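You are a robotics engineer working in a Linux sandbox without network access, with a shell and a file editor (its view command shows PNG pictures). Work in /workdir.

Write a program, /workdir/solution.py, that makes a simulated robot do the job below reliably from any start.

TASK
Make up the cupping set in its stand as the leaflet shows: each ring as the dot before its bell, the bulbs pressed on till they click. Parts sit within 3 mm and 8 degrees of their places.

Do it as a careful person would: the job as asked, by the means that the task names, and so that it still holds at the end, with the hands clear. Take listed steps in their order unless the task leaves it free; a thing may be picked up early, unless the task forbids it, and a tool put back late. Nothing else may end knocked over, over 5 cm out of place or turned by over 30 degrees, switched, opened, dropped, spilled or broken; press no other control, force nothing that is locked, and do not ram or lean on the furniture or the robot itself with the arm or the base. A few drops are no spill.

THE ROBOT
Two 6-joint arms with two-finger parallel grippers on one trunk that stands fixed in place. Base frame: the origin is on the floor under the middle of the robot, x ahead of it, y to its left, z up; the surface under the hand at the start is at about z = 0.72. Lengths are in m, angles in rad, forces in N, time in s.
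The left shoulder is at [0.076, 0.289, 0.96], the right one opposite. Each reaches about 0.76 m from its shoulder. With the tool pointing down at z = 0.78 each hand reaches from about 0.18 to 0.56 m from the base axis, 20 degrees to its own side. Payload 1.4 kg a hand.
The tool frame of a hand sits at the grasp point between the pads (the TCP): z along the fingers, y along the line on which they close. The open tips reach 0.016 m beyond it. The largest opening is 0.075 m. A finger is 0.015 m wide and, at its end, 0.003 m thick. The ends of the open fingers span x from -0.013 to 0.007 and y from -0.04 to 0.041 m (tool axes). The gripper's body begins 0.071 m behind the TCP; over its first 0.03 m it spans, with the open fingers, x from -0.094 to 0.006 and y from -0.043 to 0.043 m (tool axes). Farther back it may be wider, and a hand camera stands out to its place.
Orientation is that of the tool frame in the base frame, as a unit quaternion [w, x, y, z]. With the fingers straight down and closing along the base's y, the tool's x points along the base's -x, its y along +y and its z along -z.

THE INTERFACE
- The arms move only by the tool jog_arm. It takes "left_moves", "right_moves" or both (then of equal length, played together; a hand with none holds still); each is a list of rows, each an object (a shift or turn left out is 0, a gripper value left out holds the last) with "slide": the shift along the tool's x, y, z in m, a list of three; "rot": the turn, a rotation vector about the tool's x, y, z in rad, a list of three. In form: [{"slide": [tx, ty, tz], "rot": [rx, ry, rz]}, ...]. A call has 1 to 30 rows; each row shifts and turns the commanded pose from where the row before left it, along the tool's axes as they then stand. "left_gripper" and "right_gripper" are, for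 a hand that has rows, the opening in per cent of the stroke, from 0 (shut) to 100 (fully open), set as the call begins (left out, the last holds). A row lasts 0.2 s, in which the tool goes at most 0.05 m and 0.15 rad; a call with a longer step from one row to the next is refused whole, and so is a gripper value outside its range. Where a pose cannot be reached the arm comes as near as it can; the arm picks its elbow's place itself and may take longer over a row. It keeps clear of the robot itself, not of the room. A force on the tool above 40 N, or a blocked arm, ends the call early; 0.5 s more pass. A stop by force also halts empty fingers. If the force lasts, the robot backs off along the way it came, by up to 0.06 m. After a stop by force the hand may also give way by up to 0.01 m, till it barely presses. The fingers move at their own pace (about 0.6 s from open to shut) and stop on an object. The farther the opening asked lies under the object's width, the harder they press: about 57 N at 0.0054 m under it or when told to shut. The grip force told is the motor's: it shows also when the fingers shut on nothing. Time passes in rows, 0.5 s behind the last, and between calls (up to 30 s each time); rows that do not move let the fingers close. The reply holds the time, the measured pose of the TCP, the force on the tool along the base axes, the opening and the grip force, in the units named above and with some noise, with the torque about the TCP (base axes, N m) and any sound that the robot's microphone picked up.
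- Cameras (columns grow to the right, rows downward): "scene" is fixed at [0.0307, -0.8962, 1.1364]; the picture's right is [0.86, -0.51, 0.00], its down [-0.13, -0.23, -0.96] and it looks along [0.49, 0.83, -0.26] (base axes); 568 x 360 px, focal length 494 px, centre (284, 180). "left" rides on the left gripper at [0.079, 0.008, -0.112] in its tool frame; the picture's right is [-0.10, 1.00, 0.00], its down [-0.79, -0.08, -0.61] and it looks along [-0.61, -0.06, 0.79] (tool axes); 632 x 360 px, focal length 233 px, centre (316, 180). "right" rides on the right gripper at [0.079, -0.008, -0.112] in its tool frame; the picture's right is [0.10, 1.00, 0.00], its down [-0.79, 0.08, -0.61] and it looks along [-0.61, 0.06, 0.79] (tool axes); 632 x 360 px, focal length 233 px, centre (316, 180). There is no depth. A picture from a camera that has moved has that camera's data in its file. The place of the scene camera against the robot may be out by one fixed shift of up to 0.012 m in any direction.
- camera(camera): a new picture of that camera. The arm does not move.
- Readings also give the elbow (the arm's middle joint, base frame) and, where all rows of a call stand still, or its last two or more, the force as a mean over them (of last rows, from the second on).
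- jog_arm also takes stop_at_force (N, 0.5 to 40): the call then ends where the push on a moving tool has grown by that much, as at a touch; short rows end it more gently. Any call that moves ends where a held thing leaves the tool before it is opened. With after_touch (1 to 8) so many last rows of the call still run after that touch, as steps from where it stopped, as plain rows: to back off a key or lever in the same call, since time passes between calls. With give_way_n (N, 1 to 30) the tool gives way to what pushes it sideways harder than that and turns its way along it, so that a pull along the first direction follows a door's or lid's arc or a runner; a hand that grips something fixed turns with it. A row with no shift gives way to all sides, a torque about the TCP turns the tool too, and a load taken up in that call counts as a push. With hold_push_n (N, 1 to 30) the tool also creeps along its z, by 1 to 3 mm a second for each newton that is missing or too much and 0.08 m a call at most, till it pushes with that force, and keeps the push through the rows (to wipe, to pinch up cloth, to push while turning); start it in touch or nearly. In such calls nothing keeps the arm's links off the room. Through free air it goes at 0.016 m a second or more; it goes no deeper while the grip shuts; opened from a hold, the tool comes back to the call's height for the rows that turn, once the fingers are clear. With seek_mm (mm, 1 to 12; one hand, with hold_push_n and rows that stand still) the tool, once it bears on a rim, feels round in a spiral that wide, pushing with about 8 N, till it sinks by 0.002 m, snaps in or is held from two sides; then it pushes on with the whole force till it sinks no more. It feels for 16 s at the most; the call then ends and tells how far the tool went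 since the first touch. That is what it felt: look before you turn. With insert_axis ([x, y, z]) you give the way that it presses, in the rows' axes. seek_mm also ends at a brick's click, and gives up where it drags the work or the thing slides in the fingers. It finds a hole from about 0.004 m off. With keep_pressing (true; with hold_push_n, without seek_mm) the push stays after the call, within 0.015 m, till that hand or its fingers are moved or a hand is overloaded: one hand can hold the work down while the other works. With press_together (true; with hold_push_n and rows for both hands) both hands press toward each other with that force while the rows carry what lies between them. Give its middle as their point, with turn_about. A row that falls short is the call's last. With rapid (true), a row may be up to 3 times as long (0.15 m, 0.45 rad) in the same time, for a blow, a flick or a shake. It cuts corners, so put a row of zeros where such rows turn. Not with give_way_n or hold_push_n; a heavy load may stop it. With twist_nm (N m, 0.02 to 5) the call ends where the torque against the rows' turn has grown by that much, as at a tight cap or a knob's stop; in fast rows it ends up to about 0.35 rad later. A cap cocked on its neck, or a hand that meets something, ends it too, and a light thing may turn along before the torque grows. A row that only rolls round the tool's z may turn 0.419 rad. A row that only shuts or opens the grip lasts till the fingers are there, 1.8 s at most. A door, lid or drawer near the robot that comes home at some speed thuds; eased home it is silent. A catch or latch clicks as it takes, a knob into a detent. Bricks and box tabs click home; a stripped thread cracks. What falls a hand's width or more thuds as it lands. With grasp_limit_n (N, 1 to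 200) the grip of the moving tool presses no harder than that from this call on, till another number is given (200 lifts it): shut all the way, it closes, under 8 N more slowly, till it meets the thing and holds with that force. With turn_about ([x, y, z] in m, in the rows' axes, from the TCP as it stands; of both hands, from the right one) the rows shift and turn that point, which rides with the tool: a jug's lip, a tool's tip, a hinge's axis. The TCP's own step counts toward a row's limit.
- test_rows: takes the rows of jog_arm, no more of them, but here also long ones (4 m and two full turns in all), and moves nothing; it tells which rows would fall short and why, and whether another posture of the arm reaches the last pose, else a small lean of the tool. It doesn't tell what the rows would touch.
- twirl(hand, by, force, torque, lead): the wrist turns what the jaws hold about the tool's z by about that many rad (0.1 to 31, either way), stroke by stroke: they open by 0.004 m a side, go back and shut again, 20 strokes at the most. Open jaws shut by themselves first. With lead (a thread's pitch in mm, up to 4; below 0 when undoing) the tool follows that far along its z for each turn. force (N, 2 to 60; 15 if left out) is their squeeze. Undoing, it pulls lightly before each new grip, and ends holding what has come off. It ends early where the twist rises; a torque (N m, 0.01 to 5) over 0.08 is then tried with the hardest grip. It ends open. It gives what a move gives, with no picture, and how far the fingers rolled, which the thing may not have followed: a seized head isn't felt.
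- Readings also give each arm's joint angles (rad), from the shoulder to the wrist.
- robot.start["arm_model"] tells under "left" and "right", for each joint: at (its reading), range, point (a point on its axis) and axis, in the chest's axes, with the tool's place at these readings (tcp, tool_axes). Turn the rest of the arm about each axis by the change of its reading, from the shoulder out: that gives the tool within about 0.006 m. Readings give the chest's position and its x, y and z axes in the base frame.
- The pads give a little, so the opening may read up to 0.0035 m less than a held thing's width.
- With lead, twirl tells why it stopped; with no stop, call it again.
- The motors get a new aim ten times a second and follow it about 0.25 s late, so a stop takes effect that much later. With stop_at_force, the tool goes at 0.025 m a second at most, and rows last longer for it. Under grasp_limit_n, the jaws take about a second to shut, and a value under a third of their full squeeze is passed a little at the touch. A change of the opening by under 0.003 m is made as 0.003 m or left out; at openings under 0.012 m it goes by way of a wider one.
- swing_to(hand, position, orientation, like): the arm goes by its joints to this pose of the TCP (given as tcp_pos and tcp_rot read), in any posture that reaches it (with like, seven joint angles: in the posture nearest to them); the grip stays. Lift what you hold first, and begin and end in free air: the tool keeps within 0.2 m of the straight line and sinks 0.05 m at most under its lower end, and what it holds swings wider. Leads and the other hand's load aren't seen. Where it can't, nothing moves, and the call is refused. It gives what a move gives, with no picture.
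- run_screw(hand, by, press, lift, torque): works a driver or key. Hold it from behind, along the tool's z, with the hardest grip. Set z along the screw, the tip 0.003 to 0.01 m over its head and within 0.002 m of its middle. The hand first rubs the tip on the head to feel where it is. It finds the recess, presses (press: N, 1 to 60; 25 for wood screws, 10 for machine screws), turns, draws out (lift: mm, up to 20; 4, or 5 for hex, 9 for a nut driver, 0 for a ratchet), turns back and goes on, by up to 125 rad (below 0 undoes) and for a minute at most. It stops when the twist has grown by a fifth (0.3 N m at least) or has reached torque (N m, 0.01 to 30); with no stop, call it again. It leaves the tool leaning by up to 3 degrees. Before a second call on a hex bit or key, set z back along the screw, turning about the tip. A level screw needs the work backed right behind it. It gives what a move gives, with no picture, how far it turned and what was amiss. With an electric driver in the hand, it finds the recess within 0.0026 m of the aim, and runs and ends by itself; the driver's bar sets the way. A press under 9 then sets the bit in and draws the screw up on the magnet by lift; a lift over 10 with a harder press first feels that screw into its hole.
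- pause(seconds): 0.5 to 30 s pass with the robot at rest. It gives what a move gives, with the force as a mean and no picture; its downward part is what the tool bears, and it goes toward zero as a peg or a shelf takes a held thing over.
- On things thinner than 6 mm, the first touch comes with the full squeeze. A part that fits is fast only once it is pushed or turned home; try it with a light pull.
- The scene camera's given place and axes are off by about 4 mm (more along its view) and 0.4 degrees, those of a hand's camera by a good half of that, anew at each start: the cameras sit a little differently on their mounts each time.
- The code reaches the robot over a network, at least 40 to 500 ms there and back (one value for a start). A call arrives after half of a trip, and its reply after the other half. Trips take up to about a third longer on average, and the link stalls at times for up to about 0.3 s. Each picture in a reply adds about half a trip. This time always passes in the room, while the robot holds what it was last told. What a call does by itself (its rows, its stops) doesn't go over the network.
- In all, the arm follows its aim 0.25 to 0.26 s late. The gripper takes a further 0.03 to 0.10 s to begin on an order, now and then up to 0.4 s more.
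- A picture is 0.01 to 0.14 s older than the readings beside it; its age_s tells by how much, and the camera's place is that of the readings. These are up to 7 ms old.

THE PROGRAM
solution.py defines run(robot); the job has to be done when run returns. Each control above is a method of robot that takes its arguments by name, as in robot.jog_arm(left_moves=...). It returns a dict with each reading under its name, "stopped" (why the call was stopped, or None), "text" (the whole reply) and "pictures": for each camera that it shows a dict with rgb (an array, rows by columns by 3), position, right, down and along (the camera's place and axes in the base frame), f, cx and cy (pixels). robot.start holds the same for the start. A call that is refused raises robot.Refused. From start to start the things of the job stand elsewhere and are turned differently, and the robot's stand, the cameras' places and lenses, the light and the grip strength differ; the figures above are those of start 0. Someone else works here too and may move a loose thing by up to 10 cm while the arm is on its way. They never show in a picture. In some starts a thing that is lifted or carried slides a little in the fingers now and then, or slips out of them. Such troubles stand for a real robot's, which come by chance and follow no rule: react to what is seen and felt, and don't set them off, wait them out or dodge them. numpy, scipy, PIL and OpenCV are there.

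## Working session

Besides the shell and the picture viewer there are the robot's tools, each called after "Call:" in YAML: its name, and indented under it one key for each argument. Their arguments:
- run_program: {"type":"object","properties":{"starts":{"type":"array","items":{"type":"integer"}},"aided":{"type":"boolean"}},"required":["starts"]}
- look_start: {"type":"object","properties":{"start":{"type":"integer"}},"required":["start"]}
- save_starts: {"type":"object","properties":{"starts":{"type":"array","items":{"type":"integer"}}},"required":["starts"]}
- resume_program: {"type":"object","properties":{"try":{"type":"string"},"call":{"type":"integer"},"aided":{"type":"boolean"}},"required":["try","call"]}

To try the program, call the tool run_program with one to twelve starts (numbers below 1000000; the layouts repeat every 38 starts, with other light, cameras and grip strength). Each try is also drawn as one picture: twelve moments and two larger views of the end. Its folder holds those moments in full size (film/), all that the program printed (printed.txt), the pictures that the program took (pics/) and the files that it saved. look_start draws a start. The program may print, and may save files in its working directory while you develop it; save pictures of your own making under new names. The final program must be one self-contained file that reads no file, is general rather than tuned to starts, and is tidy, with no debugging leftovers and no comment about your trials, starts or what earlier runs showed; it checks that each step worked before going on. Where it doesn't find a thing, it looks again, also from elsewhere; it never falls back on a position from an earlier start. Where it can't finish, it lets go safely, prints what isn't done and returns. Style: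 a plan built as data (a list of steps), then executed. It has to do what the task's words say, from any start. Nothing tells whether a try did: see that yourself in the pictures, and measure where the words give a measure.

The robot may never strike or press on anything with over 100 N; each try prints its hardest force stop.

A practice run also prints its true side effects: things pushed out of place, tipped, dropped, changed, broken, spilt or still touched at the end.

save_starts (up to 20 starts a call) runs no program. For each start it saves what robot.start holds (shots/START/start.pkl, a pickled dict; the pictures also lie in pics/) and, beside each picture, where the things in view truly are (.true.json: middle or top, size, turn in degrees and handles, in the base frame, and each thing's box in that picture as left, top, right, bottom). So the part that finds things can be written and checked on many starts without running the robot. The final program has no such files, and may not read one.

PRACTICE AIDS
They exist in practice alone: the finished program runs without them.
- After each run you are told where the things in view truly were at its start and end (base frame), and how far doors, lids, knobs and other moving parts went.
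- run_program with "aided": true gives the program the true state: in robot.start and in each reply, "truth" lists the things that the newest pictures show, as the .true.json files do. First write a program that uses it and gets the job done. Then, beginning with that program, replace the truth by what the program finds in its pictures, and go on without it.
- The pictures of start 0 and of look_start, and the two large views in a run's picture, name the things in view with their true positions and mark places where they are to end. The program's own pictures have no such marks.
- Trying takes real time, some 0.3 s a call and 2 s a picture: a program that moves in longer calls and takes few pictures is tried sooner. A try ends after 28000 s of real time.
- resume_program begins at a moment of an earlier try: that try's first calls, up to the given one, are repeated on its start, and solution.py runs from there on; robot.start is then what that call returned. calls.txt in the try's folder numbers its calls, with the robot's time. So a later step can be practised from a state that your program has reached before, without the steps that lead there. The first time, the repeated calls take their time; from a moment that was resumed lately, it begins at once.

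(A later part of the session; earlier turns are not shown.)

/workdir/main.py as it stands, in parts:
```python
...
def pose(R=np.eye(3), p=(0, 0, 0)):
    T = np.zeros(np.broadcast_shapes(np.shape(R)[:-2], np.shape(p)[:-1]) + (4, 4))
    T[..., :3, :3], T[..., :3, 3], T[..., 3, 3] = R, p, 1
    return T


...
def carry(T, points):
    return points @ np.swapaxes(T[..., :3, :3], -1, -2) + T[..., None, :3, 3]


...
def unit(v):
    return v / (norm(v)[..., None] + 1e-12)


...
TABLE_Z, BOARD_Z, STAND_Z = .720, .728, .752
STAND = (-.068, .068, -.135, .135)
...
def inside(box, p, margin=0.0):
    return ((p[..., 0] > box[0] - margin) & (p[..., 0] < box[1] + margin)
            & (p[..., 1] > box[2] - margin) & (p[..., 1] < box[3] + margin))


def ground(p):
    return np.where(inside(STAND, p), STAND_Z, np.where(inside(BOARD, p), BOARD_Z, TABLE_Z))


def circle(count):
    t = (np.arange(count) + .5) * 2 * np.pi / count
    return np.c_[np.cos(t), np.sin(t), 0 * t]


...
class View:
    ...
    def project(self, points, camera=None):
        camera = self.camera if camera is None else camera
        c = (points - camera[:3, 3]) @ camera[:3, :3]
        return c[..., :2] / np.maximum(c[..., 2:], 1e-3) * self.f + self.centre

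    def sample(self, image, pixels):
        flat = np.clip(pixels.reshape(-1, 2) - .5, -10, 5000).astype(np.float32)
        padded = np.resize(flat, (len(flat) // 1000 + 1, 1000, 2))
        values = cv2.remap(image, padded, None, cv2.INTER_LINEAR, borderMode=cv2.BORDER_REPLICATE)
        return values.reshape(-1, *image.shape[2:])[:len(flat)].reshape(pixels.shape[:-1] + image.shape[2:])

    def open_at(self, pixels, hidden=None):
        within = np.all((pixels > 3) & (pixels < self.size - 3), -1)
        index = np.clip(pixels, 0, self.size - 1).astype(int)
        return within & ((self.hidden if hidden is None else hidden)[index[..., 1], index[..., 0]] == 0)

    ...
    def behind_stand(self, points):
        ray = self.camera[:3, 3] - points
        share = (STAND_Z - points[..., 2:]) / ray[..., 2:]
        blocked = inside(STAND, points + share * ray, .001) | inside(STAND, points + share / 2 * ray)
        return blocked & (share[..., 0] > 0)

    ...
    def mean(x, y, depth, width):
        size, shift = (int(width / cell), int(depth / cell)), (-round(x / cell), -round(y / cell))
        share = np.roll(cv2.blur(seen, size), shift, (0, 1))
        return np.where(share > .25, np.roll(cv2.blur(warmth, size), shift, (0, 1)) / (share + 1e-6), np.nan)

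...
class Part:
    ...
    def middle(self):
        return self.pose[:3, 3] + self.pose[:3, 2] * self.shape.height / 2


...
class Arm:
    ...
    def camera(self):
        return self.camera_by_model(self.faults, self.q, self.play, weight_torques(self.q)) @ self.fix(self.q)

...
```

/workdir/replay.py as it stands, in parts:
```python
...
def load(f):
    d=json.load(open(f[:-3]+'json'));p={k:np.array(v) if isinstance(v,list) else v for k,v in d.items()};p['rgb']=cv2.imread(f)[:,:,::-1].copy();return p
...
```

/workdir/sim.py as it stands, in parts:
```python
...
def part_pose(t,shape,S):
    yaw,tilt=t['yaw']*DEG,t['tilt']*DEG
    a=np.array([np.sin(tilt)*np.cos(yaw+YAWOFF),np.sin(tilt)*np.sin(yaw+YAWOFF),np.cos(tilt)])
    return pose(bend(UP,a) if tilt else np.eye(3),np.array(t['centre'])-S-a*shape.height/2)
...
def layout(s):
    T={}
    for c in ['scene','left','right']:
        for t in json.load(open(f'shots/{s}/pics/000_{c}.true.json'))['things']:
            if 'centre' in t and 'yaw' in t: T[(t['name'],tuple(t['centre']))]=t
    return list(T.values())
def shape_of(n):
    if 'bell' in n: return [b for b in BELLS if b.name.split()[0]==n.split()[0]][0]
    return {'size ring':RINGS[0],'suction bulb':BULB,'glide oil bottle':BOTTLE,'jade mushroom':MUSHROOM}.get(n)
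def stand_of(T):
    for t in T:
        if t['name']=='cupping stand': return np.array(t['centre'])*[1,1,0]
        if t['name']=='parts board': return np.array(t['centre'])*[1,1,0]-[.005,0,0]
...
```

```bash
cd /workdir && cat src/f_plan.py src/g_job.py solution.py sim.py replay.py lay.py mont.py up.py; ls shots/0 shots/0/pics; cat shots/0/pics/000_left.true.json | head -80
```

```text
# ---------------------------------------------------------------- room for the hand

LEAFLET_FOOT, LEAFLET_FACE = np.array([.172, 0, TABLE_Z]), unit(np.array([-.28, 0, .125]))
DISH, DISH_Z = (-.16, .08, .345, .6), TABLE_Z + .055


def box_distance(box, top, p):
    gaps = np.stack([np.maximum(box[0] - p[..., 0], p[..., 0] - box[1]),
                     np.maximum(box[2] - p[..., 1], p[..., 1] - box[3]), p[..., 2] - top], -1)
    return norm(np.maximum(gaps, 0)) + np.minimum(gaps.max(-1), 0)


class World:
    def __init__(self):
        self.stand = np.eye(4)
        self.parts = []

    def floor_distance(self, points):
        in_stand = (points - self.stand[:3, 3]) @ self.stand[:3, :3]
        return np.minimum.reduce([points[..., 2] - TABLE_Z, box_distance(BOARD, BOARD_Z, points),
                                  box_distance(STAND, STAND_Z, in_stand)])

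    def thing_distance(self, points, but):
        gaps = np.minimum((points - LEAFLET_FOOT) @ LEAFLET_FACE, box_distance(DISH, DISH_Z, points))
        for part in self.parts:
            if part.pose is not None and part not in but:
                near = np.all(abs(points - part.middle()) < .085, -1)
                gaps[near] = np.minimum(gaps[near], part.shape.distance(part.pose, points[near]))
        return gaps

    def room(self, tools, balls, but=()):
        """The least gap between the balls of a hand at these poses and anything else.

        The heights of the table, board and stand are known so well that the fingertips may come nearer to them."""
        points, radii = carry(tools, balls[0]), balls[1]
        floor = self.floor_distance(points) - radii
        floor = np.where(radii < .005, floor * 4, floor)
        return np.minimum(floor, self.thing_distance(points, but) - radii).min(-1)


# ---------------------------------------------------------------- choosing how to take a part

SPINS = pose(turn(2, np.arange(0, 360, 7.5) * DEG))
TILTS = np.arange(-105, 106, 5) * DEG
DEPTHS = (.004, .007, .009, .011, .0125)  # of the grip along the fingers, beyond the TCP
FINGER_GAP = .006


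@dataclass(eq=False)
class Hold:
    """A way to hold a part: the pose of the fingers in its frame, and the width between them."""
    tool: np.ndarray
    width: float
    tilt: float
    cost: float


def holds_of(shape):
    holds = []
    for height, radius, dislike in shape.grips:
        points, radii = hand_balls(2 * radius / 1000 + .003)
        for tilt in TILTS:
            tools = tool_pose(UP * height / 1000, 0, tilt) @ pose(p=-np.outer(DEPTHS, UP))
            free = (shape.distance(np.eye(4), carry(tools, points)) - radii).min(1) > .0007
            holds += [Hold(tools[k], 2 * radius / 1000, tilt, dislike + 60 * DEPTHS[k]) for k in np.flatnonzero(free)]
    return holds


def reachings(world, arm, P, holds, but, rises):
    """For each hold the best pose of the fingers on a part at P, and what it costs (inf: none).

    The hand must also fit at each of the `rises` above that pose."""
    tools = P @ SPINS @ np.array([h.tool for h in holds])[:, None]
    costs = np.full(tools.shape[:2], np.inf)
    which = np.nonzero(tools[..., 2, 2] < -.1)
    q = arm.joints_for(tools[which])
    slack = arm.slack(q)
    which, q, slack = tuple(w[slack > .02] for w in which), q[slack > .02], slack[slack > .02]
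    slack = np.minimum(slack, arm.slack(arm.joints_for(shifted(tools[which], UP * rises[-1]))) + .01)
    widths, room = np.array([h.width for h in holds])[which[0]], np.ones(len(q))
    for width, rise in itertools.product(set(widths), rises):
        chosen = (widths == width) & (slack > .02) & (room > .002)
        balls = hand_balls(min(width + 2 * FINGER_GAP, FULL_OPENING))
        room[chosen] = np.minimum(room[chosen], world.room(shifted(tools[which][chosen], UP * rise), balls, but))
    lean = np.arccos(-tools[which][:, 2, 2])
    cost = (np.maximum(0, 1 - room / .012) ** 2 * 3 + np.maximum(0, 1 - slack / .15) ** 2 * 2
            + lean ** 2 + .3 * q[:, 4] ** 2 + .1 * q[:, 5] ** 2)
    costs[which] = np.where((slack > .02) & (room > .002), cost, np.inf)
    best = np.argmin(costs, 1)
    return tools[np.arange(len(holds)), best], costs[np.arange(len(holds)), best]


@dataclass(eq=False)
class Transfer:
    arm: Arm
    hold: Hold
    pick: np.ndarray
    place: np.ndarray
    cost: float


def best_transfer(world, arms, part, target, rise, holds=None):
    best = None
    for arm in arms:
        ways = holds or holds_of(part.shape)
        picks, pick_costs = reachings(world, arm, part.pose, ways, [part], (0, .015, .03))
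        ways, picks, pick_costs = (np.array(a)[np.isfinite(pick_costs)] for a in (ways, picks, pick_costs))
        if len(ways):
            places, costs = reachings(world, arm, target, ways, [part], (0, rise))
            costs = costs + pick_costs + [h.cost for h in ways]
            k = np.argmin(costs)
            if costs[k] < (best.cost if best else np.inf):
                best = Transfer(arm, ways[k], picks[k], places[k], costs[k])
    return best


def raised(arm, q, height):
    """Joint angles with the fingers near where q has them, but at least at this height."""
    T = arm.tool_at(q)
    outward = unit((T[:3, 3] - arm.base[:3, 3]) * (1, 1, 0))
    leans, pulls = (a.ravel() for a in np.meshgrid(np.arange(0, 50, 5) * DEG, np.arange(0, .08, .01)))
    turns = Rotation.from_rotvec(np.outer(leans, np.cross(outward, UP))).as_matrix()
    options = arm.joints_for(pose(turns @ T[:3, :3], T[:3, 3] + UP * max(0, height - T[2, 3]) - np.outer(pulls, outward)))
    costs = np.where(arm.slack(options) > .03, leans + 10 * pulls, np.inf)
    return options[np.argmin(costs)] if np.isfinite(costs.min()) else q


def joint_path(waypoints):
    path = [waypoints[0]]
    for a, b in zip(waypoints, waypoints[1:]):
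        path.extend(np.linspace(a, b, int(abs(b - a).max() / .06) + 2)[1:])


def route(world, arm, goal, balls, but):
    """Joint angles that lead from where the arm is to `goal`, no higher than the things between need."""
    best = None
    for height in (0, .80, .84, .87, .90, .93, .97):
        path = joint_path([arm.q, raised(arm, arm.q, height), raised(arm, goal, height), goal])
        tools = arm.tool_at(path)
        from_ends = np.minimum(norm(tools[:, :3, 3] - tools[0, :3, 3]), norm(tools[:, :3, 3] - tools[-1, :3, 3]))
        room = world.room(tools, balls, but)
        spare = (room - np.minimum(.02, min(room[0], room[-1]) - .002 + .25 * from_ends)).min()
        if best is None or spare > best[0]:
            best = spare, path
        if spare >= 0:
            break
    return best[1]


def viewpoint(world, arm, point, seen_from=(), lowest=0.0):
    """Joint angles from which the hand's camera sees the point well, and not as it did from `seen_from`."""
    outward = point - arm.base[:3, 3]
    grid = np.meshgrid(np.arange(-75, 76, 15) * DEG, np.arange(-25, 56, 8) * DEG, (.17, .2, .23, .26, .3, .34))
    sideways, tilts, distances = (a.ravel() for a in grid)
    tools = tool_pose((0, 0, 0), np.arctan2(outward[1], outward[0]) + sideways, tilts)
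    sight = tools[:, :3, :3] @ unit(np.array([-.33, 0, 1]))
    tools = shifted(tools, point - distances[:, None] * sight - tools[:, :3, :3] @ arm.hand_eye[:3, 3])
    q, balls = arm.joints_for(tools), hand_balls(FULL_OPENING)
    costs = 6 * distances + (np.arccos(-sight[:, 2]) - .35) ** 2 + .15 * sideways ** 2
    for place in seen_from:
        costs += 2 * np.maximum(0, 1 - angle_between(sight, point - place) / .6)
    usable = (arm.slack(q) > .05) & (carry(tools, balls[0])[..., 2].min(1) > lowest)
    usable[usable] = world.room(tools[usable], balls) > .02
    return q[usable][np.argmin(costs[usable])] if usable.any() else None


# ---------------------------------------------------------------- the job

SURVEY = ((-.04, .03), (-.21, .09), (-.16, .27), (.02, .24), (.11, .17), (.11, .04))  # for the left hand
ABOVE_ALL = .85


class Job:
    def __init__(self, robot):
        self.robot, self.world = robot, World()
        self.arms = [Arm(robot, side) for side in SIDES]
        self.views = []

    def park(self, arm):
        rest = backward(tool_pose((.22, .11 * SIDES[arm.side], .01), 0, .15))
        arm.jog(forward(joint_path([arm.q, rest])[1:]))

    def look(self, arm):
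        view = arm.picture()
        arm.locate(view)
        self.views.append(view)
        return view

    def survey(self, arm):
        s = SIDES[arm.side]
        arm.jog(forward(joint_path([arm.q, backward(tool_pose((.32, -.2 * s, .01), -.2 * s, .4))])[1:]), opening=0, rest=1)
        view = arm.find_stand()
        print(arm.side, view is not None)
        self.views.append(view)
        fingers = []
        for k, (x, y) in enumerate(SURVEY):
            q = viewpoint(self.world, arm, np.array([x, y * s, BOARD_Z]), [self.views[-1].camera[:3, 3]], ABOVE_ALL + .02)
            if q is None:
                continue
            path = joint_path([arm.q, q])
            arm.jog(forward(path[1:]), opening=FULL_OPENING if k < 3 else 0, rest=2)
            view = self.look(arm)
            if arm.width > .07:
                fingers.append((view, arm.width))
        arm.hand_eye = fit_fingers(fingers, MOUNTS[arm.side])
        self.park(arm)


import sys; sys.path.insert(0,'/workdir')
import main
from main import *
from dev import *
def run(robot):
    R=Logged(robot);hook(main,R)
    try: go(R)
    finally: R.save()
def go(R):
    J=Job(R);a=J.arms[1]
    old=pickle.load(open('/workdir/tmp/arms2.pkl','rb'))[24,'right']
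    for b in J.arms: J.park(b)
    S=old.sightings;m=old.misfits(old.faults,S);n=np.einsum('ni,nij,nj->n',m,np.array([s[4] for s in S]),m)
    old.sightings=[s for s,x in zip(S,n) if x<18];old.learn();old.learn()
    a.base=old.base;a.faults=old.faults;a.doubt=old.doubt
    q5=S[5][0];T=forward(q5);out=np.array([np.cos(q5[0]),np.sin(q5[0]),0]);f=open('out.txt','w')
    def at(q):
        a.jog(forward(joint_path([a.q,q])[1:]),rest=2,opening=0);v=a.picture();g=v.camera
        c,H,fi,ins=track_stand(v,g,np.diag(np.repeat([.005,.01],3)**2),(10,7,5,3,2));m=to_twist(inv(c)@g);Rm=turn(2,-a.q[0])@c[:3,:3]
        print((a.q*57.3).round(1),Rm@m[:3]*1000,Rm@m[3:]*1000,fi,ins,a.force,file=f,flush=True)
    for d in (-40,-30,-20,-15,-10,-5,0,2,0,-5,-10,-15,-20,-30,-40): at(backward(shifted(T,out*d/1000)))
    for k in (1,2,3,4): at(q5+np.array([.15,0,0,0,0,0])*k)
    for k in (0,1,2,3): at(q5+np.array([0,0,0,-.15,0,0])*k)
    for k in (0,1,2,3): at(q5+np.array([0,0,0,0,-.1,-.3])*k)
# offline stand-ins for planning tests
from main import *
import json,pickle,time
np.set_printoptions(precision=3,suppress=True,linewidth=170)
def part_pose(t,shape,S):
    yaw,tilt=t['yaw']*DEG,t['tilt']*DEG
    a=np.array([np.sin(tilt)*np.cos(yaw+YAWOFF),np.sin(tilt)*np.sin(yaw+YAWOFF),np.cos(tilt)])
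    return pose(bend(UP,a) if tilt else np.eye(3),np.array(t['centre'])-S-a*shape.height/2)
YAWOFF=np.pi
def layout(s):
    T={}
    for c in ['scene','left','right']:
        for t in json.load(open(f'shots/{s}/pics/000_{c}.true.json'))['things']:
            if 'centre' in t and 'yaw' in t: T[(t['name'],tuple(t['centre']))]=t
    return list(T.values())
def shape_of(n):
    if 'bell' in n: return [b for b in BELLS if b.name.split()[0]==n.split()[0]][0]
    return {'size ring':RINGS[0],'suction bulb':BULB,'glide oil bottle':BOTTLE,'jade mushroom':MUSHROOM}.get(n)
def stand_of(T):
    for t in T:
        if t['name']=='cupping stand': return np.array(t['centre'])*[1,1,0]
        if t['name']=='parts board': return np.array(t['centre'])*[1,1,0]-[.005,0,0]
def setup(s):
    T=layout(s);S=stand_of(T);w=World()
    w.parts=[Part(shape_of(t['name']),part_pose(t,shape_of(t['name']),S)) for t in T if shape_of(t['name'])]
    class R: start=pickle.load(open(f'shots/{s}/start.pkl','rb'))
    arms=[Arm(R,h) for h in SIDES]
    for a in arms: a.base=shifted(a.home,-S)
    return w,arms,S
from sim import *
import glob,sys
def load(f):
    d=json.load(open(f[:-3]+'json'));p={k:np.array(v) if isinstance(v,list) else v for k,v in d.items()};p['rgb']=cv2.imread(f)[:,:,::-1].copy();return p
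class Fake:
    def camera(s,camera): return {'pictures':{camera:s.next}}
def replay(s,verbose=True):
    R=Fake();R.start=pickle.load(open(f'shots/{s}/start.pkl','rb'));views=[];arms=[]
    for h in SIDES:
        a=Arm(R,h);arms.append(a);fing=[];res=[]
        for k,f in enumerate(sorted(glob.glob(f'runs/008_start{s}/pics/*_{h}.png'))[1:]):
            R.next=p=load(f);given=pose(np.array([p[k] for k in('right','down','along')]).T,p['position'])
            q=backward(inv(a.home)@given@inv(MOUNTS[h]));a.play=np.sign(q-a.q);a.q=q;a.width=.075 if 1<=k<=3 else 0
            if k==0:
                v=a.find_stand()
                if v is None: print(s,h,'not found');break
            else:
                v=a.picture();g=v.camera;a.locate(v);res.append('%.1f%s'%(norm(v.camera[:3,3]-g[:3,3])*1000,'' if v.fitted else '!'))
            v.file=f;views.append(v)
            if a.width>.07: fing.append((v,a.width))
        if fing: a.hand_eye=fit_fingers(fing,MOUNTS[h])
        if verbose: print(s,h,res,(a.home[:3,3]-a.base[:3,3]) if a.base is not None else None)
    return views,arms
if __name__=='__main__':
    for s in map(int,sys.argv[1:]): replay(s)
import json,glob,sys,pickle
for s in map(int,sys.argv[1:]):
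    T={}
    for c in ['scene','left','right']:
        for t in json.load(open(f'shots/{s}/pics/000_{c}.true.json'))['things']:
            if 'centre' in t: T[(t['name'],tuple(t['centre']))]=t
    st=pickle.load(open(f'shots/{s}/start.pkl','rb'))
    by={}
    for (n,c),t in sorted(T.items()):
        if not any(k in n for k in ['cupping','ring','bulb','oil','jade']): continue
        if 'yaw' not in t: continue
        ex=''
        if t['tilt']: ex=' t%d'%t['tilt']
        if (t['tilt'] and 'bulb' in n) or 'stand' in n: ex+=' y%d'%t['yaw']
        if 'bell' in n or 'oil' in n or 'jade' in n: by.setdefault(n,[]).append('(%d,%d%s)'%(c[0]*1000,c[1]*1000,ex+('' if c[2] in (.759,.771,.753) else ' z%d'%(c[2]*1000))))
        else: by.setdefault(n,[]).append('(%d,%d,%d%s)'%(c[0]*1000,c[1]*1000,c[2]*1000,ex))
    print(s,' '.join(n.replace(' cupping bell','').replace('suction ','').replace('size ','').replace('cupping ','').replace('glide oil ','').replace(' mushroom','')+''.join(v) for n,v in by.items()))
import sys,cv2,numpy as np
out=sys.argv[1]; n=int(sys.argv[2]); s=float(sys.argv[3]); fs=sys.argv[4:]
ims=[]
for f in fs:
    im=cv2.imread(f); c=np.zeros((360,632,3),np.uint8); 
    if im.shape[0]!=360 or im.shape[1]>632: k=min(360/im.shape[0],632/im.shape[1]); im=cv2.resize(im,None,fx=k,fy=k,interpolation=cv2.INTER_AREA)
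    c[:im.shape[0],:im.shape[1]]=im[:360,:632]
    c=cv2.resize(c,None,fx=s,fy=s,interpolation=cv2.INTER_CUBIC if s>1 else cv2.INTER_AREA)
    cv2.putText(c,'/'.join(f.split('/')[-3:]).replace('pics/','').replace('.png',''),(3,14),0,0.5,(0,255,255),1); ims.append(c)
while len(ims)%n: ims.append(ims[0]*0)
cv2.imwrite(out,np.vstack([np.hstack(ims[i:i+n]) for i in range(0,len(ims),n)]))
import sys,cv2
f=sys.argv[1]; out=sys.argv[2]; s=float(sys.argv[3]) if len(sys.argv)>3 else 2
im=cv2.imread(f)
if len(sys.argv)>4:
    a=list(map(int,sys.argv[4:8])); im=im[a[1]:a[3],a[0]:a[2]]
cv2.imwrite(out,cv2.resize(im,None,fx=s,fy=s,interpolation=cv2.INTER_CUBIC))
shots/0:
pics
start.pkl

shots/0/pics:
000_left.json
000_left.png
000_left.true.json
000_right.json
000_right.png
000_right.true.json
000_scene.json
000_scene.png
000_scene.true.json
{"time_s": 0.0, "things": [{"name": "tiny cupping bell", "centre": [0.49, 0.116, 0.759], "size": [0.03, 0.03, 0.062], "yaw": -70.0, "tilt": 0, "foot_top_z": [0.728, 0.789], "box": [337, 166, 356, 198]}, {"name": "size ring", "centre": [0.355, 0.016, 0.731], "size": [0.025, 0.025, 0.01], "yaw": 131.0, "tilt": 33, "foot_top_z": [0.717, 0.745], "box": [264, 94, 283, 113]}, {"name": "small cupping bell", "centre": [0.547, 0.14, 0.759], "size": [0.038, 0.038, 0.062], "yaw": -90.0, "tilt": 0, "foot_top_z": [0.728, 0.789], "box": [349, 189, 371, 222]}, {"name": "size ring", "centre": [0.311, -0.097, 0.725], "size": [0.025, 0.025, 0.01], "yaw": 90.0, "tilt": 0, "foot_top_z": [0.72, 0.73], "box": [177, 69, 198, 89]}, {"name": "medium cupping bell", "centre": [0.555, -0.26, 0.759], "size": [0.046, 0.046, 0.062], "yaw": -90.0, "tilt": 0, "foot_top_z": [0.728, 0.789], "box": [144, 203, 176, 235]}, {"name": "size ring", "centre": [0.296, -0.037, 0.725], "size":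 [0.025, 0.025, 0.01], "yaw": 108.0, "tilt": 0, "foot_top_z": [0.72, 0.73], "box": [215, 51, 236, 73]}, {"name": "large cupping bell", "centre": [0.478, -0.26, 0.759], "size": [0.054, 0.054, 0.062], "yaw": -90.0, "tilt": 0, "foot_top_z": [0.728, 0.789], "box": [118, 171, 159, 207]}, {"name": "size ring", "centre": [0.295, -0.159, 0.725], "size": [0.025, 0.025, 0.01], "yaw": 162.0, "tilt": 0, "foot_top_z": [0.72, 0.73], "box": [128, 61, 152, 82]}, {"name": "glide oil bottle", "centre": [0.613, -0.173, 0.771], "size": [0.033, 0.033, 0.086], "yaw": -79.0, "tilt": 0, "foot_top_z": [0.728, 0.814]}, {"name": "jade mushroom", "centre": [0.623, 0.072, 0.753], "size": [0.038, 0.038, 0.05], "yaw": -147.0, "tilt": 0, "foot_top_z": [0.728, 0.778], "box": [318, 222, 336, 247]}, {"name": "suction bulb", "centre": [0.406, 0.238, 0.736], "size": [0.036, 0.036, 0.047], "yaw": -102.0, "tilt": 75, "foot_top_z": [0.713, 0.759], "box": [408, 112, 445, 137]}, {"name": "suction bulb", "centre": [0.37, 0.091, 0.744], "size": [0.036, 0.036, 0.047], "yaw": 2.0, "tilt": 75, "foot_top_z": [0.721, 0.767], "box": [313, 95, 339, 130]}, {"name": "suction bulb", "centre": [0.417, -0.241, 0.744], "size": [0.036, 0.036, 0.047], "yaw": 77.0, "tilt": 75, "foot_top_z": [0.721, 0.767], "box": [110, 148, 148, 170]}, {"name": "suction bulb", "centre": [0.411, -0.343, 0.736], "size": [0.036, 0.036, 0.047], "yaw": -145.0, "tilt": 75, "foot_top_z": [0.713, 0.759], "box": [54, 143, 91, 171]}, {"name": "cupping stand", "centre": [0.51, -0.06, 0.74], "size": [0.27, 0.136, 0.024], "yaw": -90.0, "tilt": 0, "foot_top_z": [0.728, 0.752], "box": [160, 152, 327, 222]}, {"name": "parts board", "centre": [0.515, -0.06, 0.73], "size": [0.5, 0.31, 0.02], "yaw": -90.0, "tilt": 0, "foot_top_z": [0.72, 0.74], "box": [75, 93, 395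, 241]}]}
```

View /workdir/start0/pics/000_scene.png

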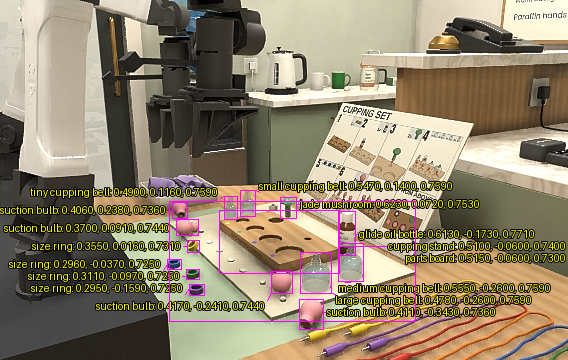

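View /workdir/start0/pics/000_left.png

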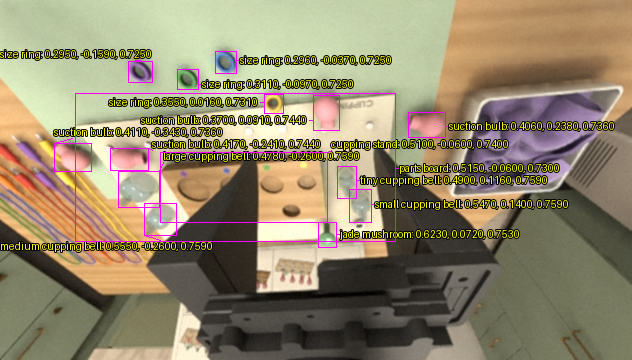

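```bash
cd /workdir && ls runs/008_start13/pics | head -40; rm -f tmp/a.png; python3 mont.py tmp/a.png 3 1 $(ls runs/008_start13/pics/*_left.png | tail -7) $(ls runs/008_start13/pics/*_right.png | tail -5); python3 lay.py 13
```

```text
000_left.json
000_left.png
000_right.json
000_right.png
000_scene.json
000_scene.png
005_left.json
005_left.png
008_left.json
008_left.png
010_left.json
010_left.png
013_left.json
013_left.png
016_left.json
016_left.png
020_left.json
020_left.png
023_left.json
023_left.png
027_right.json
027_right.png
030_right.json
030_right.png
032_right.json
032_right.png
035_right.json
035_right.png
038_right.json
038_right.png
041_right.json
041_right.png
043_right.json
043_right.png
13 bottle(708,-78) jade(703,-18) large(528,-260) medium(691,-234) ring(326,-86,725)(358,-181,725)(363,-34,725)(365,88,725) small(675,107) bulb(344,229,736 t74 y118)(349,35,736 t75 y176)(452,-205,751)(496,-341,736 t74 y-70) tiny(533,254 t104 z734)
```

View /workdir/tmp/a.png

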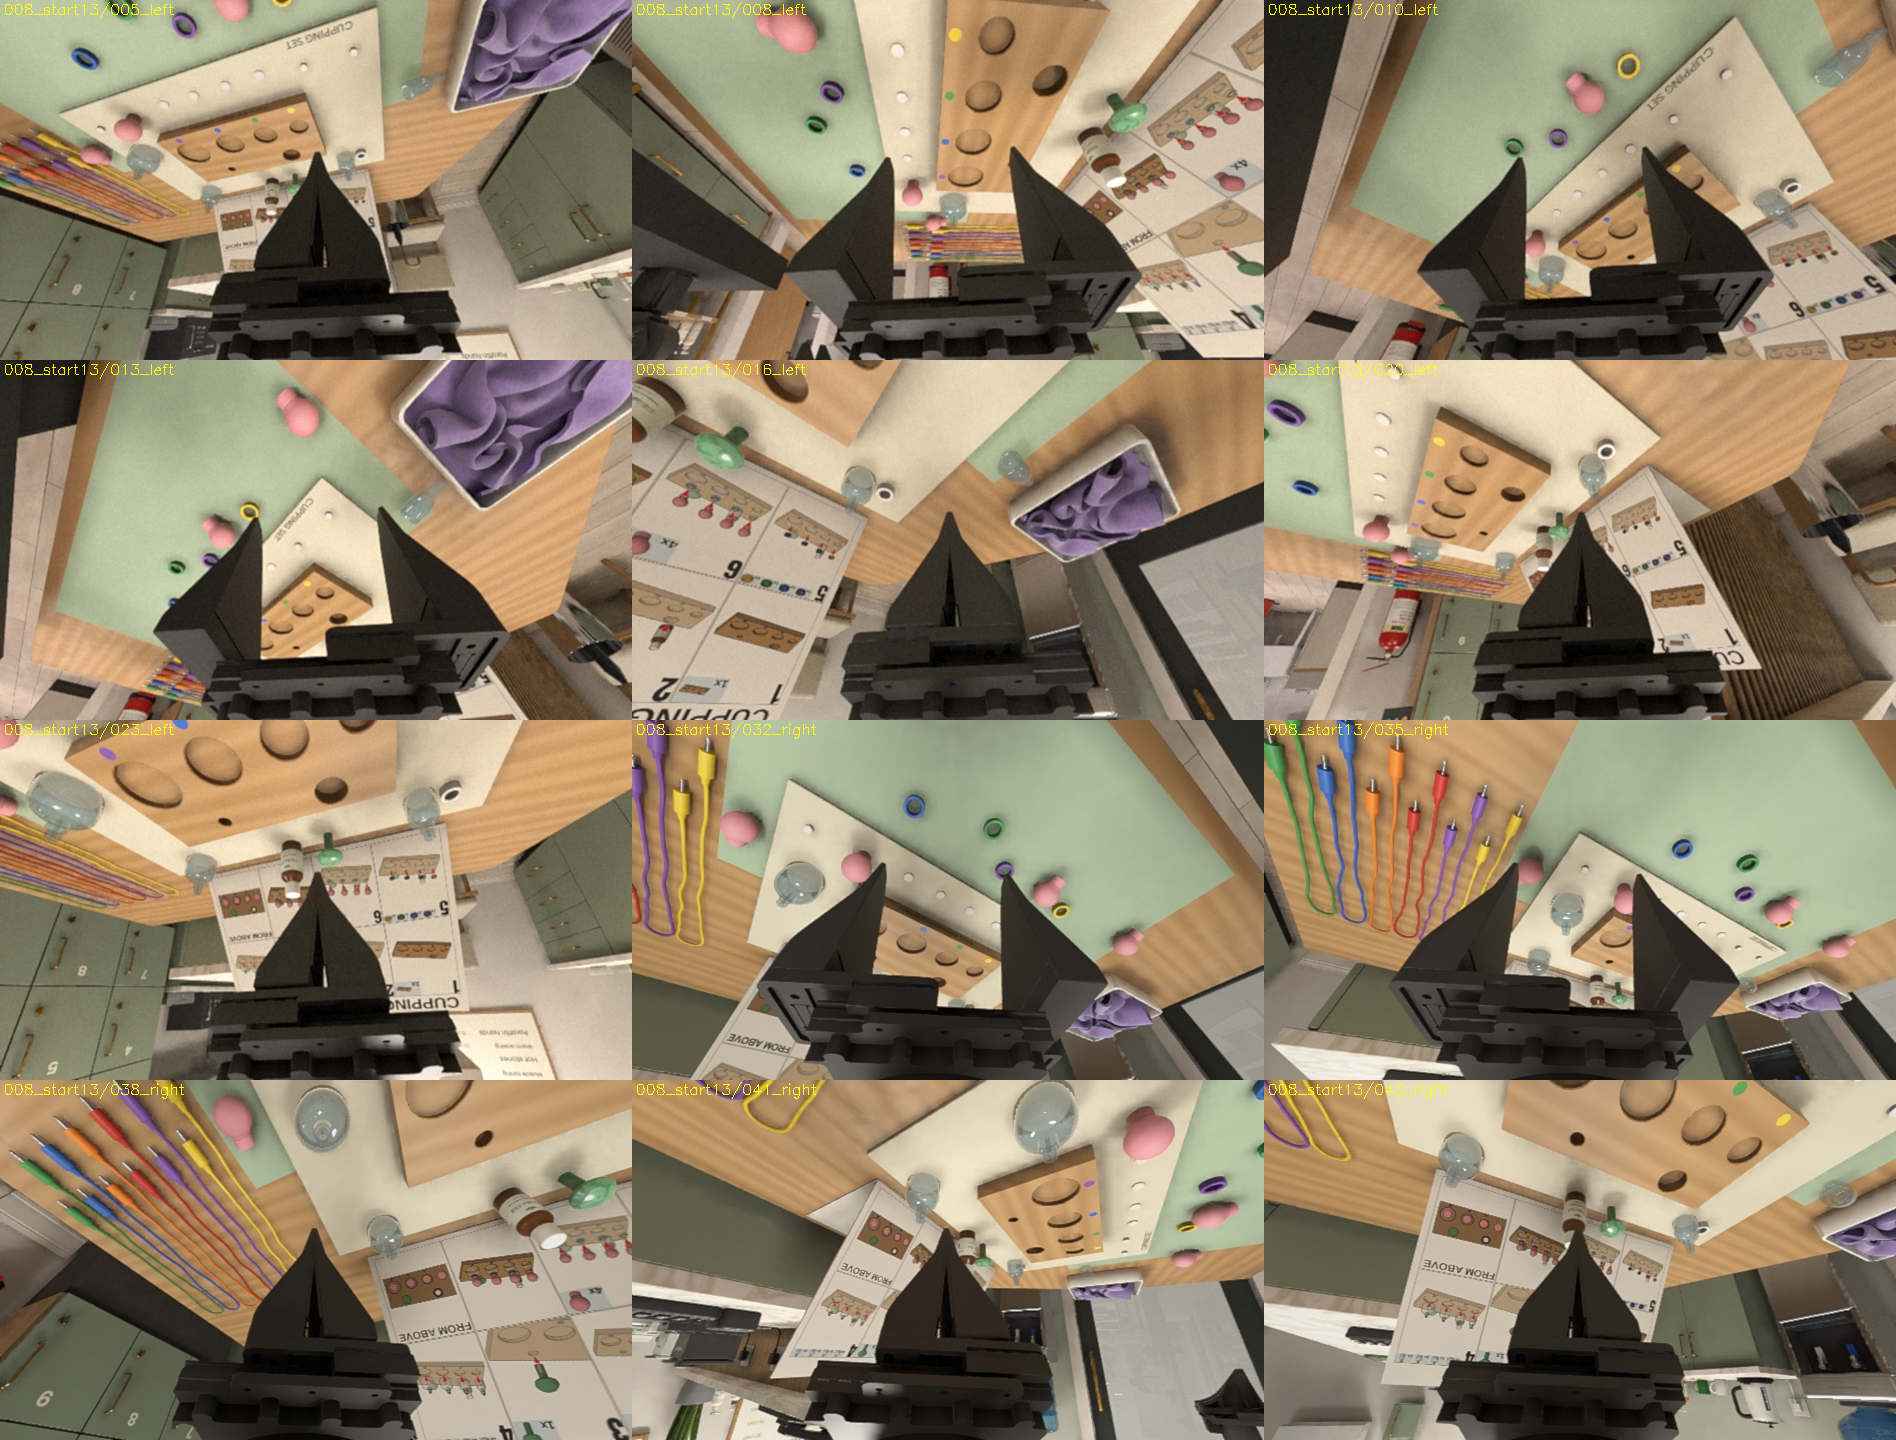

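```bash
cd /workdir && cat > c1.py <<'E'
from sim import *
import glob
STARTS=[4,7,9,13,16,18,20,22,24,26,31]
def stand_xy(s):
    T=layout(s);S=stand_of(T)
    if S is not None: return S
    V,A=pickle.load(open(f'tmp/survey_{s}.pkl','rb'))
    p=np.array([.06,.3,.96])-A[0][0][:3,3]
    return np.array([min((.51,.56),key=lambda x:abs(x-p[0])),min((-.11,-.06,-.01,.04,.09),key=lambda y:abs(y-p[1])),0])
def truth(s):
    S=stand_xy(s);return [(t,Part(shape_of(t['name']),part_pose(t,shape_of(t['name']),S))) for t in layout(s) if shape_of(t['name'])]
def board_colour(v):
    g=np.stack(np.meshgrid(np.arange(-.14,.15,.01),np.arange(-.24,.245,.01),[BOARD_Z]),-1).reshape(-1,3)
    g=g[~inside(STAND,g,.005)];px=v.project(g);ok=v.open_at(px)&~v.behind_stand(g)
    c=v.sample(v.rgb,px[ok]);return np.median(c,0),ok.sum(),np.percentile(c,[10,90],axis=0)
if __name__=='__main__':
  for s in STARTS:
    V,A=pickle.load(open(f'tmp/survey_{s}.pkl','rb'))
    print(s,stand_xy(s),len(truth(s)),' '.join('%d,%d,%d'%tuple(board_colour(v)[0]) for v in V))
E
python3 c1.py
```

```text
4 [ 0.56 -0.11  0.  ] 14 226,214,183 211,197,167 219,206,175 226,215,182 241,229,194 219,206,174 205,191,162 238,216,185 214,195,168 193,171,150 235,214,183 220,197,169 213,193,165 238,218,187
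7 [ 0.51 -0.06  0.  ] 14 250,232,198 243,223,191 239,220,188 253,248,214 251,233,201 244,226,194 250,230,199 254,254,236 254,253,223 237,208,184 254,248,214 247,229,196 253,241,207 253,238,205
9 [ 0.51 -0.11  0.  ] 14 222,212,182 211,198,170 208,194,168 224,214,184 241,230,197 208,196,168 222,210,179 220,208,181 208,193,169 171,155,137 207,194,170 205,192,168 208,192,169 209,196,170
13 [ 0.56 -0.06  0.  ] 14 223,206,174 229,210,179 200,183,155 239,221,189 220,203,173 232,214,182 226,208,177 229,217,188 204,192,166 202,186,163 225,212,184 198,186,160 224,212,183 222,211,183
16 [ 0.56 -0.11  0.  ] 14 216,201,171 212,200,169 193,180,152 196,182,154 216,204,171 203,191,161 218,203,173 216,195,164 212,192,162 181,164,138 212,190,161 214,194,163 199,180,152 217,195,165
18 [ 0.56 -0.06  0.  ] 14 207,186,154 208,185,154 219,196,163 228,206,172 212,191,159 216,194,161 202,180,150 224,214,186 229,219,190 185,173,156 196,188,164 168,160,139 210,198,172 216,209,182
20 [0.56 0.04 0.  ] 14 241,212,175 254,230,190 204,181,149 228,202,167 228,204,168 237,208,172 225,198,163 236,217,185 222,202,173 227,194,173 249,229,197 220,202,171 237,216,185 236,219,186
22 [0.51 0.09 0.  ] 14 225,205,170 223,205,169 204,184,151 225,204,168 236,217,180 213,192,158 252,234,194 217,199,165 214,195,160 228,203,168 211,185,156 204,187,154 215,196,161 220,202,168
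24 [0.56 0.09 0.  ] 14 248,232,197 239,222,188 236,219,186 254,248,212 242,228,195 230,213,179 225,208,177 253,251,217 223,205,175 224,205,174 212,189,163 247,226,192 242,225,191 253,250,214
26 [ 0.56 -0.11  0.  ] 14 243,224,190 231,211,178 217,199,168 234,218,185 242,224,188 211,195,165 228,208,175 234,209,173 230,207,172 202,172,148 241,214,180 219,196,162 228,204,169 245,223,185
31 [0.56 0.04 0.  ] 14 205,189,161 202,184,158 190,175,149 214,199,169 186,172,147 208,193,164 210,193,165 220,209,178 217,207,178 215,202,173 225,213,183 201,189,162 211,201,172 211,200,171
```

```bash
cd /workdir && cat > c2.py <<'E'
from c1 import *
def sil(v,part,shrink=0):
    m=np.zeros(v.hidden.shape,np.uint8)
    for p in part.shape.pieces:
        pts=(p[:,None,1:]*circle(24)+p[:,None,:1]*UP).reshape(-1,3)
        w=carry(part.pose,pts)
        if ((w-v.camera[:3,3])@v.camera[:3,2]).min()<.02: return m
        cv2.fillConvexPoly(m,cv2.convexHull(((v.project(w)-.5)*16).astype(np.int32)),1,cv2.LINE_8,4)
    if shrink>0: m=cv2.erode(m,np.ones((2*shrink+1,)*2,np.uint8))
    if shrink<0: m=cv2.dilate(m,np.ones((-2*shrink+1,)*2,np.uint8))
    return m
if __name__=='__main__':
  D={}
  for s in STARTS:
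    V,A=pickle.load(open(f'tmp/survey_{s}.pkl','rb'));T=truth(s)
    for v in V:
        bc=board_colour(v)[0];L=np.log(v.rgb+5)-np.log(bc+5)
        F=np.dstack([L[...,0]-L[...,1],L[...,1]-L[...,2],L.mean(2)])
        big=[sil(v,p,-3) for t,p in T];tot=np.sum(big,0)
        for (t,p),b in zip(T,big):
            m=(sil(v,p,2 if 'ring' not in t['name'] else 0)>0)&(tot==1)&(v.hidden==0)
            D.setdefault(p.shape.look if 'ring' not in t['name'] else 'ring',[]).append(F[m][::2])
        # ground in the work area
        g=np.stack(np.meshgrid(np.arange(-.28,.17,.006),np.arange(-.33,.34,.006),[0]),-1).reshape(-1,3);g[:,2]=ground(g)
        px=v.project(g);ok=v.open_at(px,(tot>0)|(v.hidden>0))
        D.setdefault('ground',[]).append(v.sample(F,px[ok])[::3])
  D={k:np.vstack(x) for k,x in D.items()};pickle.dump(D,open('tmp/colours.pkl','wb'))
  ims=[]
  for k,x in D.items():
    print(k,len(x),np.percentile(x,[5,50,95],axis=0).T.round(2).tolist())
    H,_,_=np.histogram2d(-x[:,1],x[:,0],bins=(240,240),range=((-1.2,1.2),(-1.2,1.2)))
    im=(255*np.clip(np.log1p(H)/np.log1p(H.max()),0,1)).astype(np.uint8);im=cv2.applyColorMap(cv2.resize(im,None,fx=2,fy=2,interpolation=0),cv2.COLORMAP_INFERNO)
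    for i in range(0,480,40): im[i,::4]=120;im[::4,i]=120
    im[240,::2]=255;im[::2,240]=255
    cv2.putText(im,k,(5,20),0,.7,(255,255,255),2);ims.append(im)
  cv2.imwrite('tmp/a.png',np.vstack([np.hstack(ims[:3]),np.hstack(ims[3:6])]))
E
rm -f tmp/a.png; python3 c2.py
```

```text
glass 184482 [[-0.15, -0.07, 0.04], [-0.09, -0.04, 0.06], [-0.52, -0.31, -0.15]]
ring 52768 [[-0.58, -0.08, 0.26], [-0.64, 0.04, 0.95], [-1.52, -0.66, -0.18]]
brown 46492 [[-0.04, 0.02, 0.43], [-0.09, 0.03, 0.39], [-1.47, -0.4, 0.11]]
green 20312 [[-0.41, -0.33, -0.2], [0.05, 0.18, 0.25], [-1.22, -0.48, -0.1]]
pink 99309 [[0.16, 0.32, 0.39], [-0.16, -0.13, -0.01], [-0.94, -0.24, -0.01]]
ground 189114 [[-0.15, -0.0, 0.19], [-0.01, 0.04, 0.25], [-0.46, -0.13, 0.09]]
```

View /workdir/tmp/a.png

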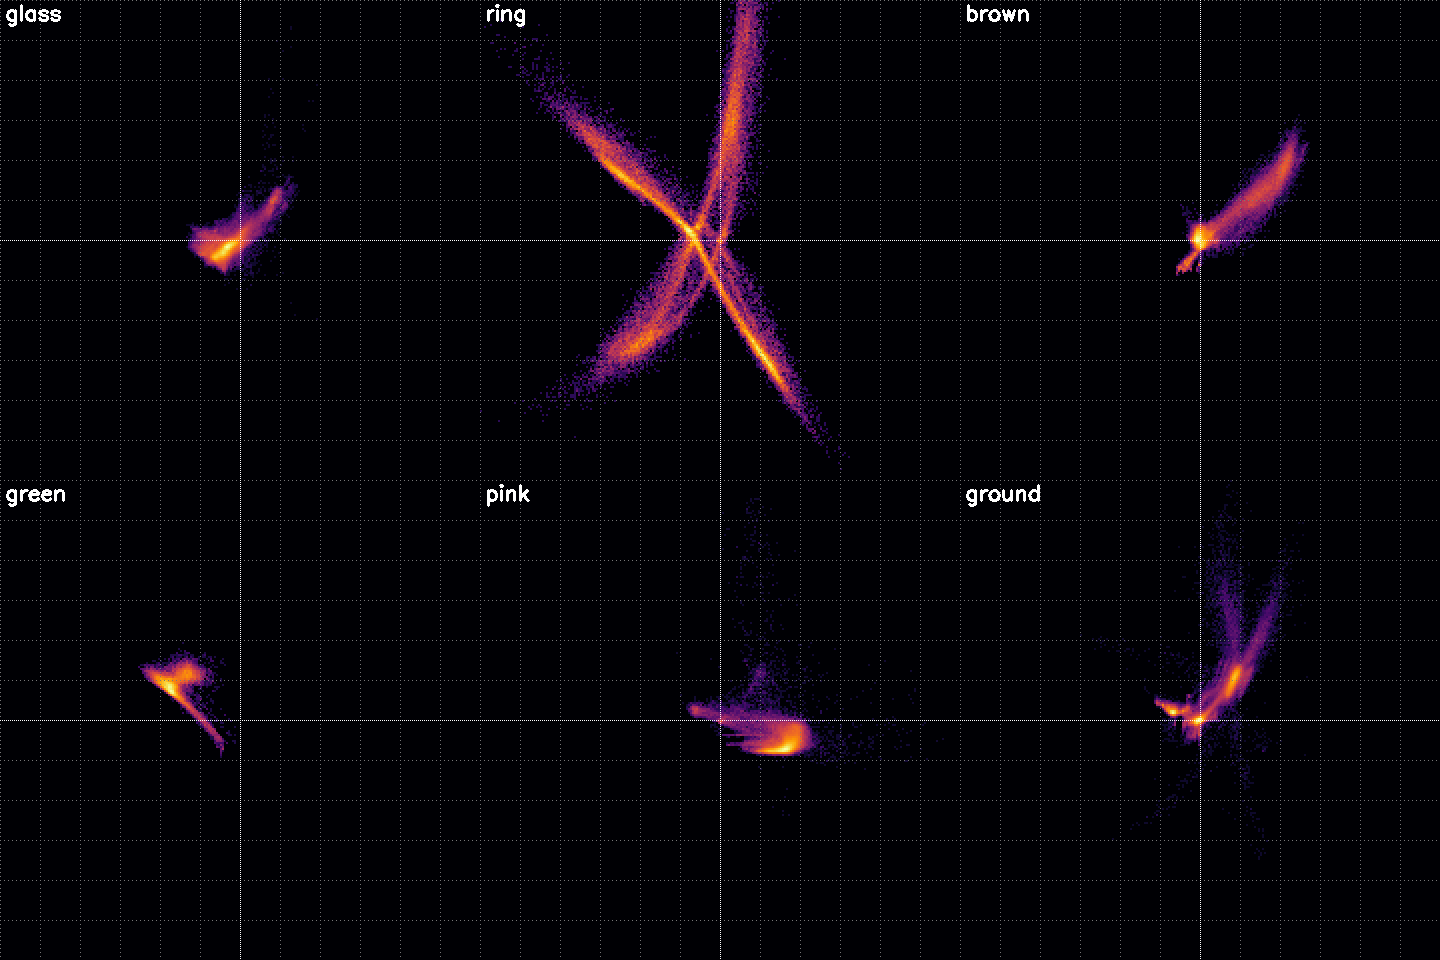

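```bash
cd /workdir && cat > c3.py <<'E'
from c2 import *
import sys
want=sys.argv[1].split(',');N=int(sys.argv[2])
found={k:[] for k in want}
for s in STARTS:
    V,A=pickle.load(open(f'tmp/survey_{s}.pkl','rb'));T=truth(s)
    for v in V:
        for t,p in T:
            k=[w for w in want if w in t['name']]
            if not k: continue
            c=(p.middle()-v.camera[:3,3])@v.camera[:3,:3];px=v.project(p.middle())
            if c[2]<.05: continue
            r=int(v.f*max(p.shape.height*.75,p.shape.radius*1.6)/c[2])
            if px[0]<r or px[1]<r or px[0]>632-r or px[1]>360-r: continue
            m=sil(v,p)
            if (m&v.hidden).any(): continue
            x,y=px.astype(int);im=cv2.imread(v.file)[y-r:y+r,x-r:x+r]
            side=np.sqrt(1-(unit(p.middle()-v.camera[:3,3])@p.pose[:3,2])**2)
            found[k[0]].append((-r*(.4+side),s,cv2.resize(im,(300,300),interpolation=cv2.INTER_CUBIC)))
rows=[np.hstack([f[2] for f in sorted(found[k],key=lambda f:f[0])[:N]]) for k in want]
cv2.imwrite('tmp/a.png',np.vstack(rows))
E
rm -f tmp/a.png; python3 c3.py bottle,mush,tiny,large,bulb 6
```

```text
(no output)
```

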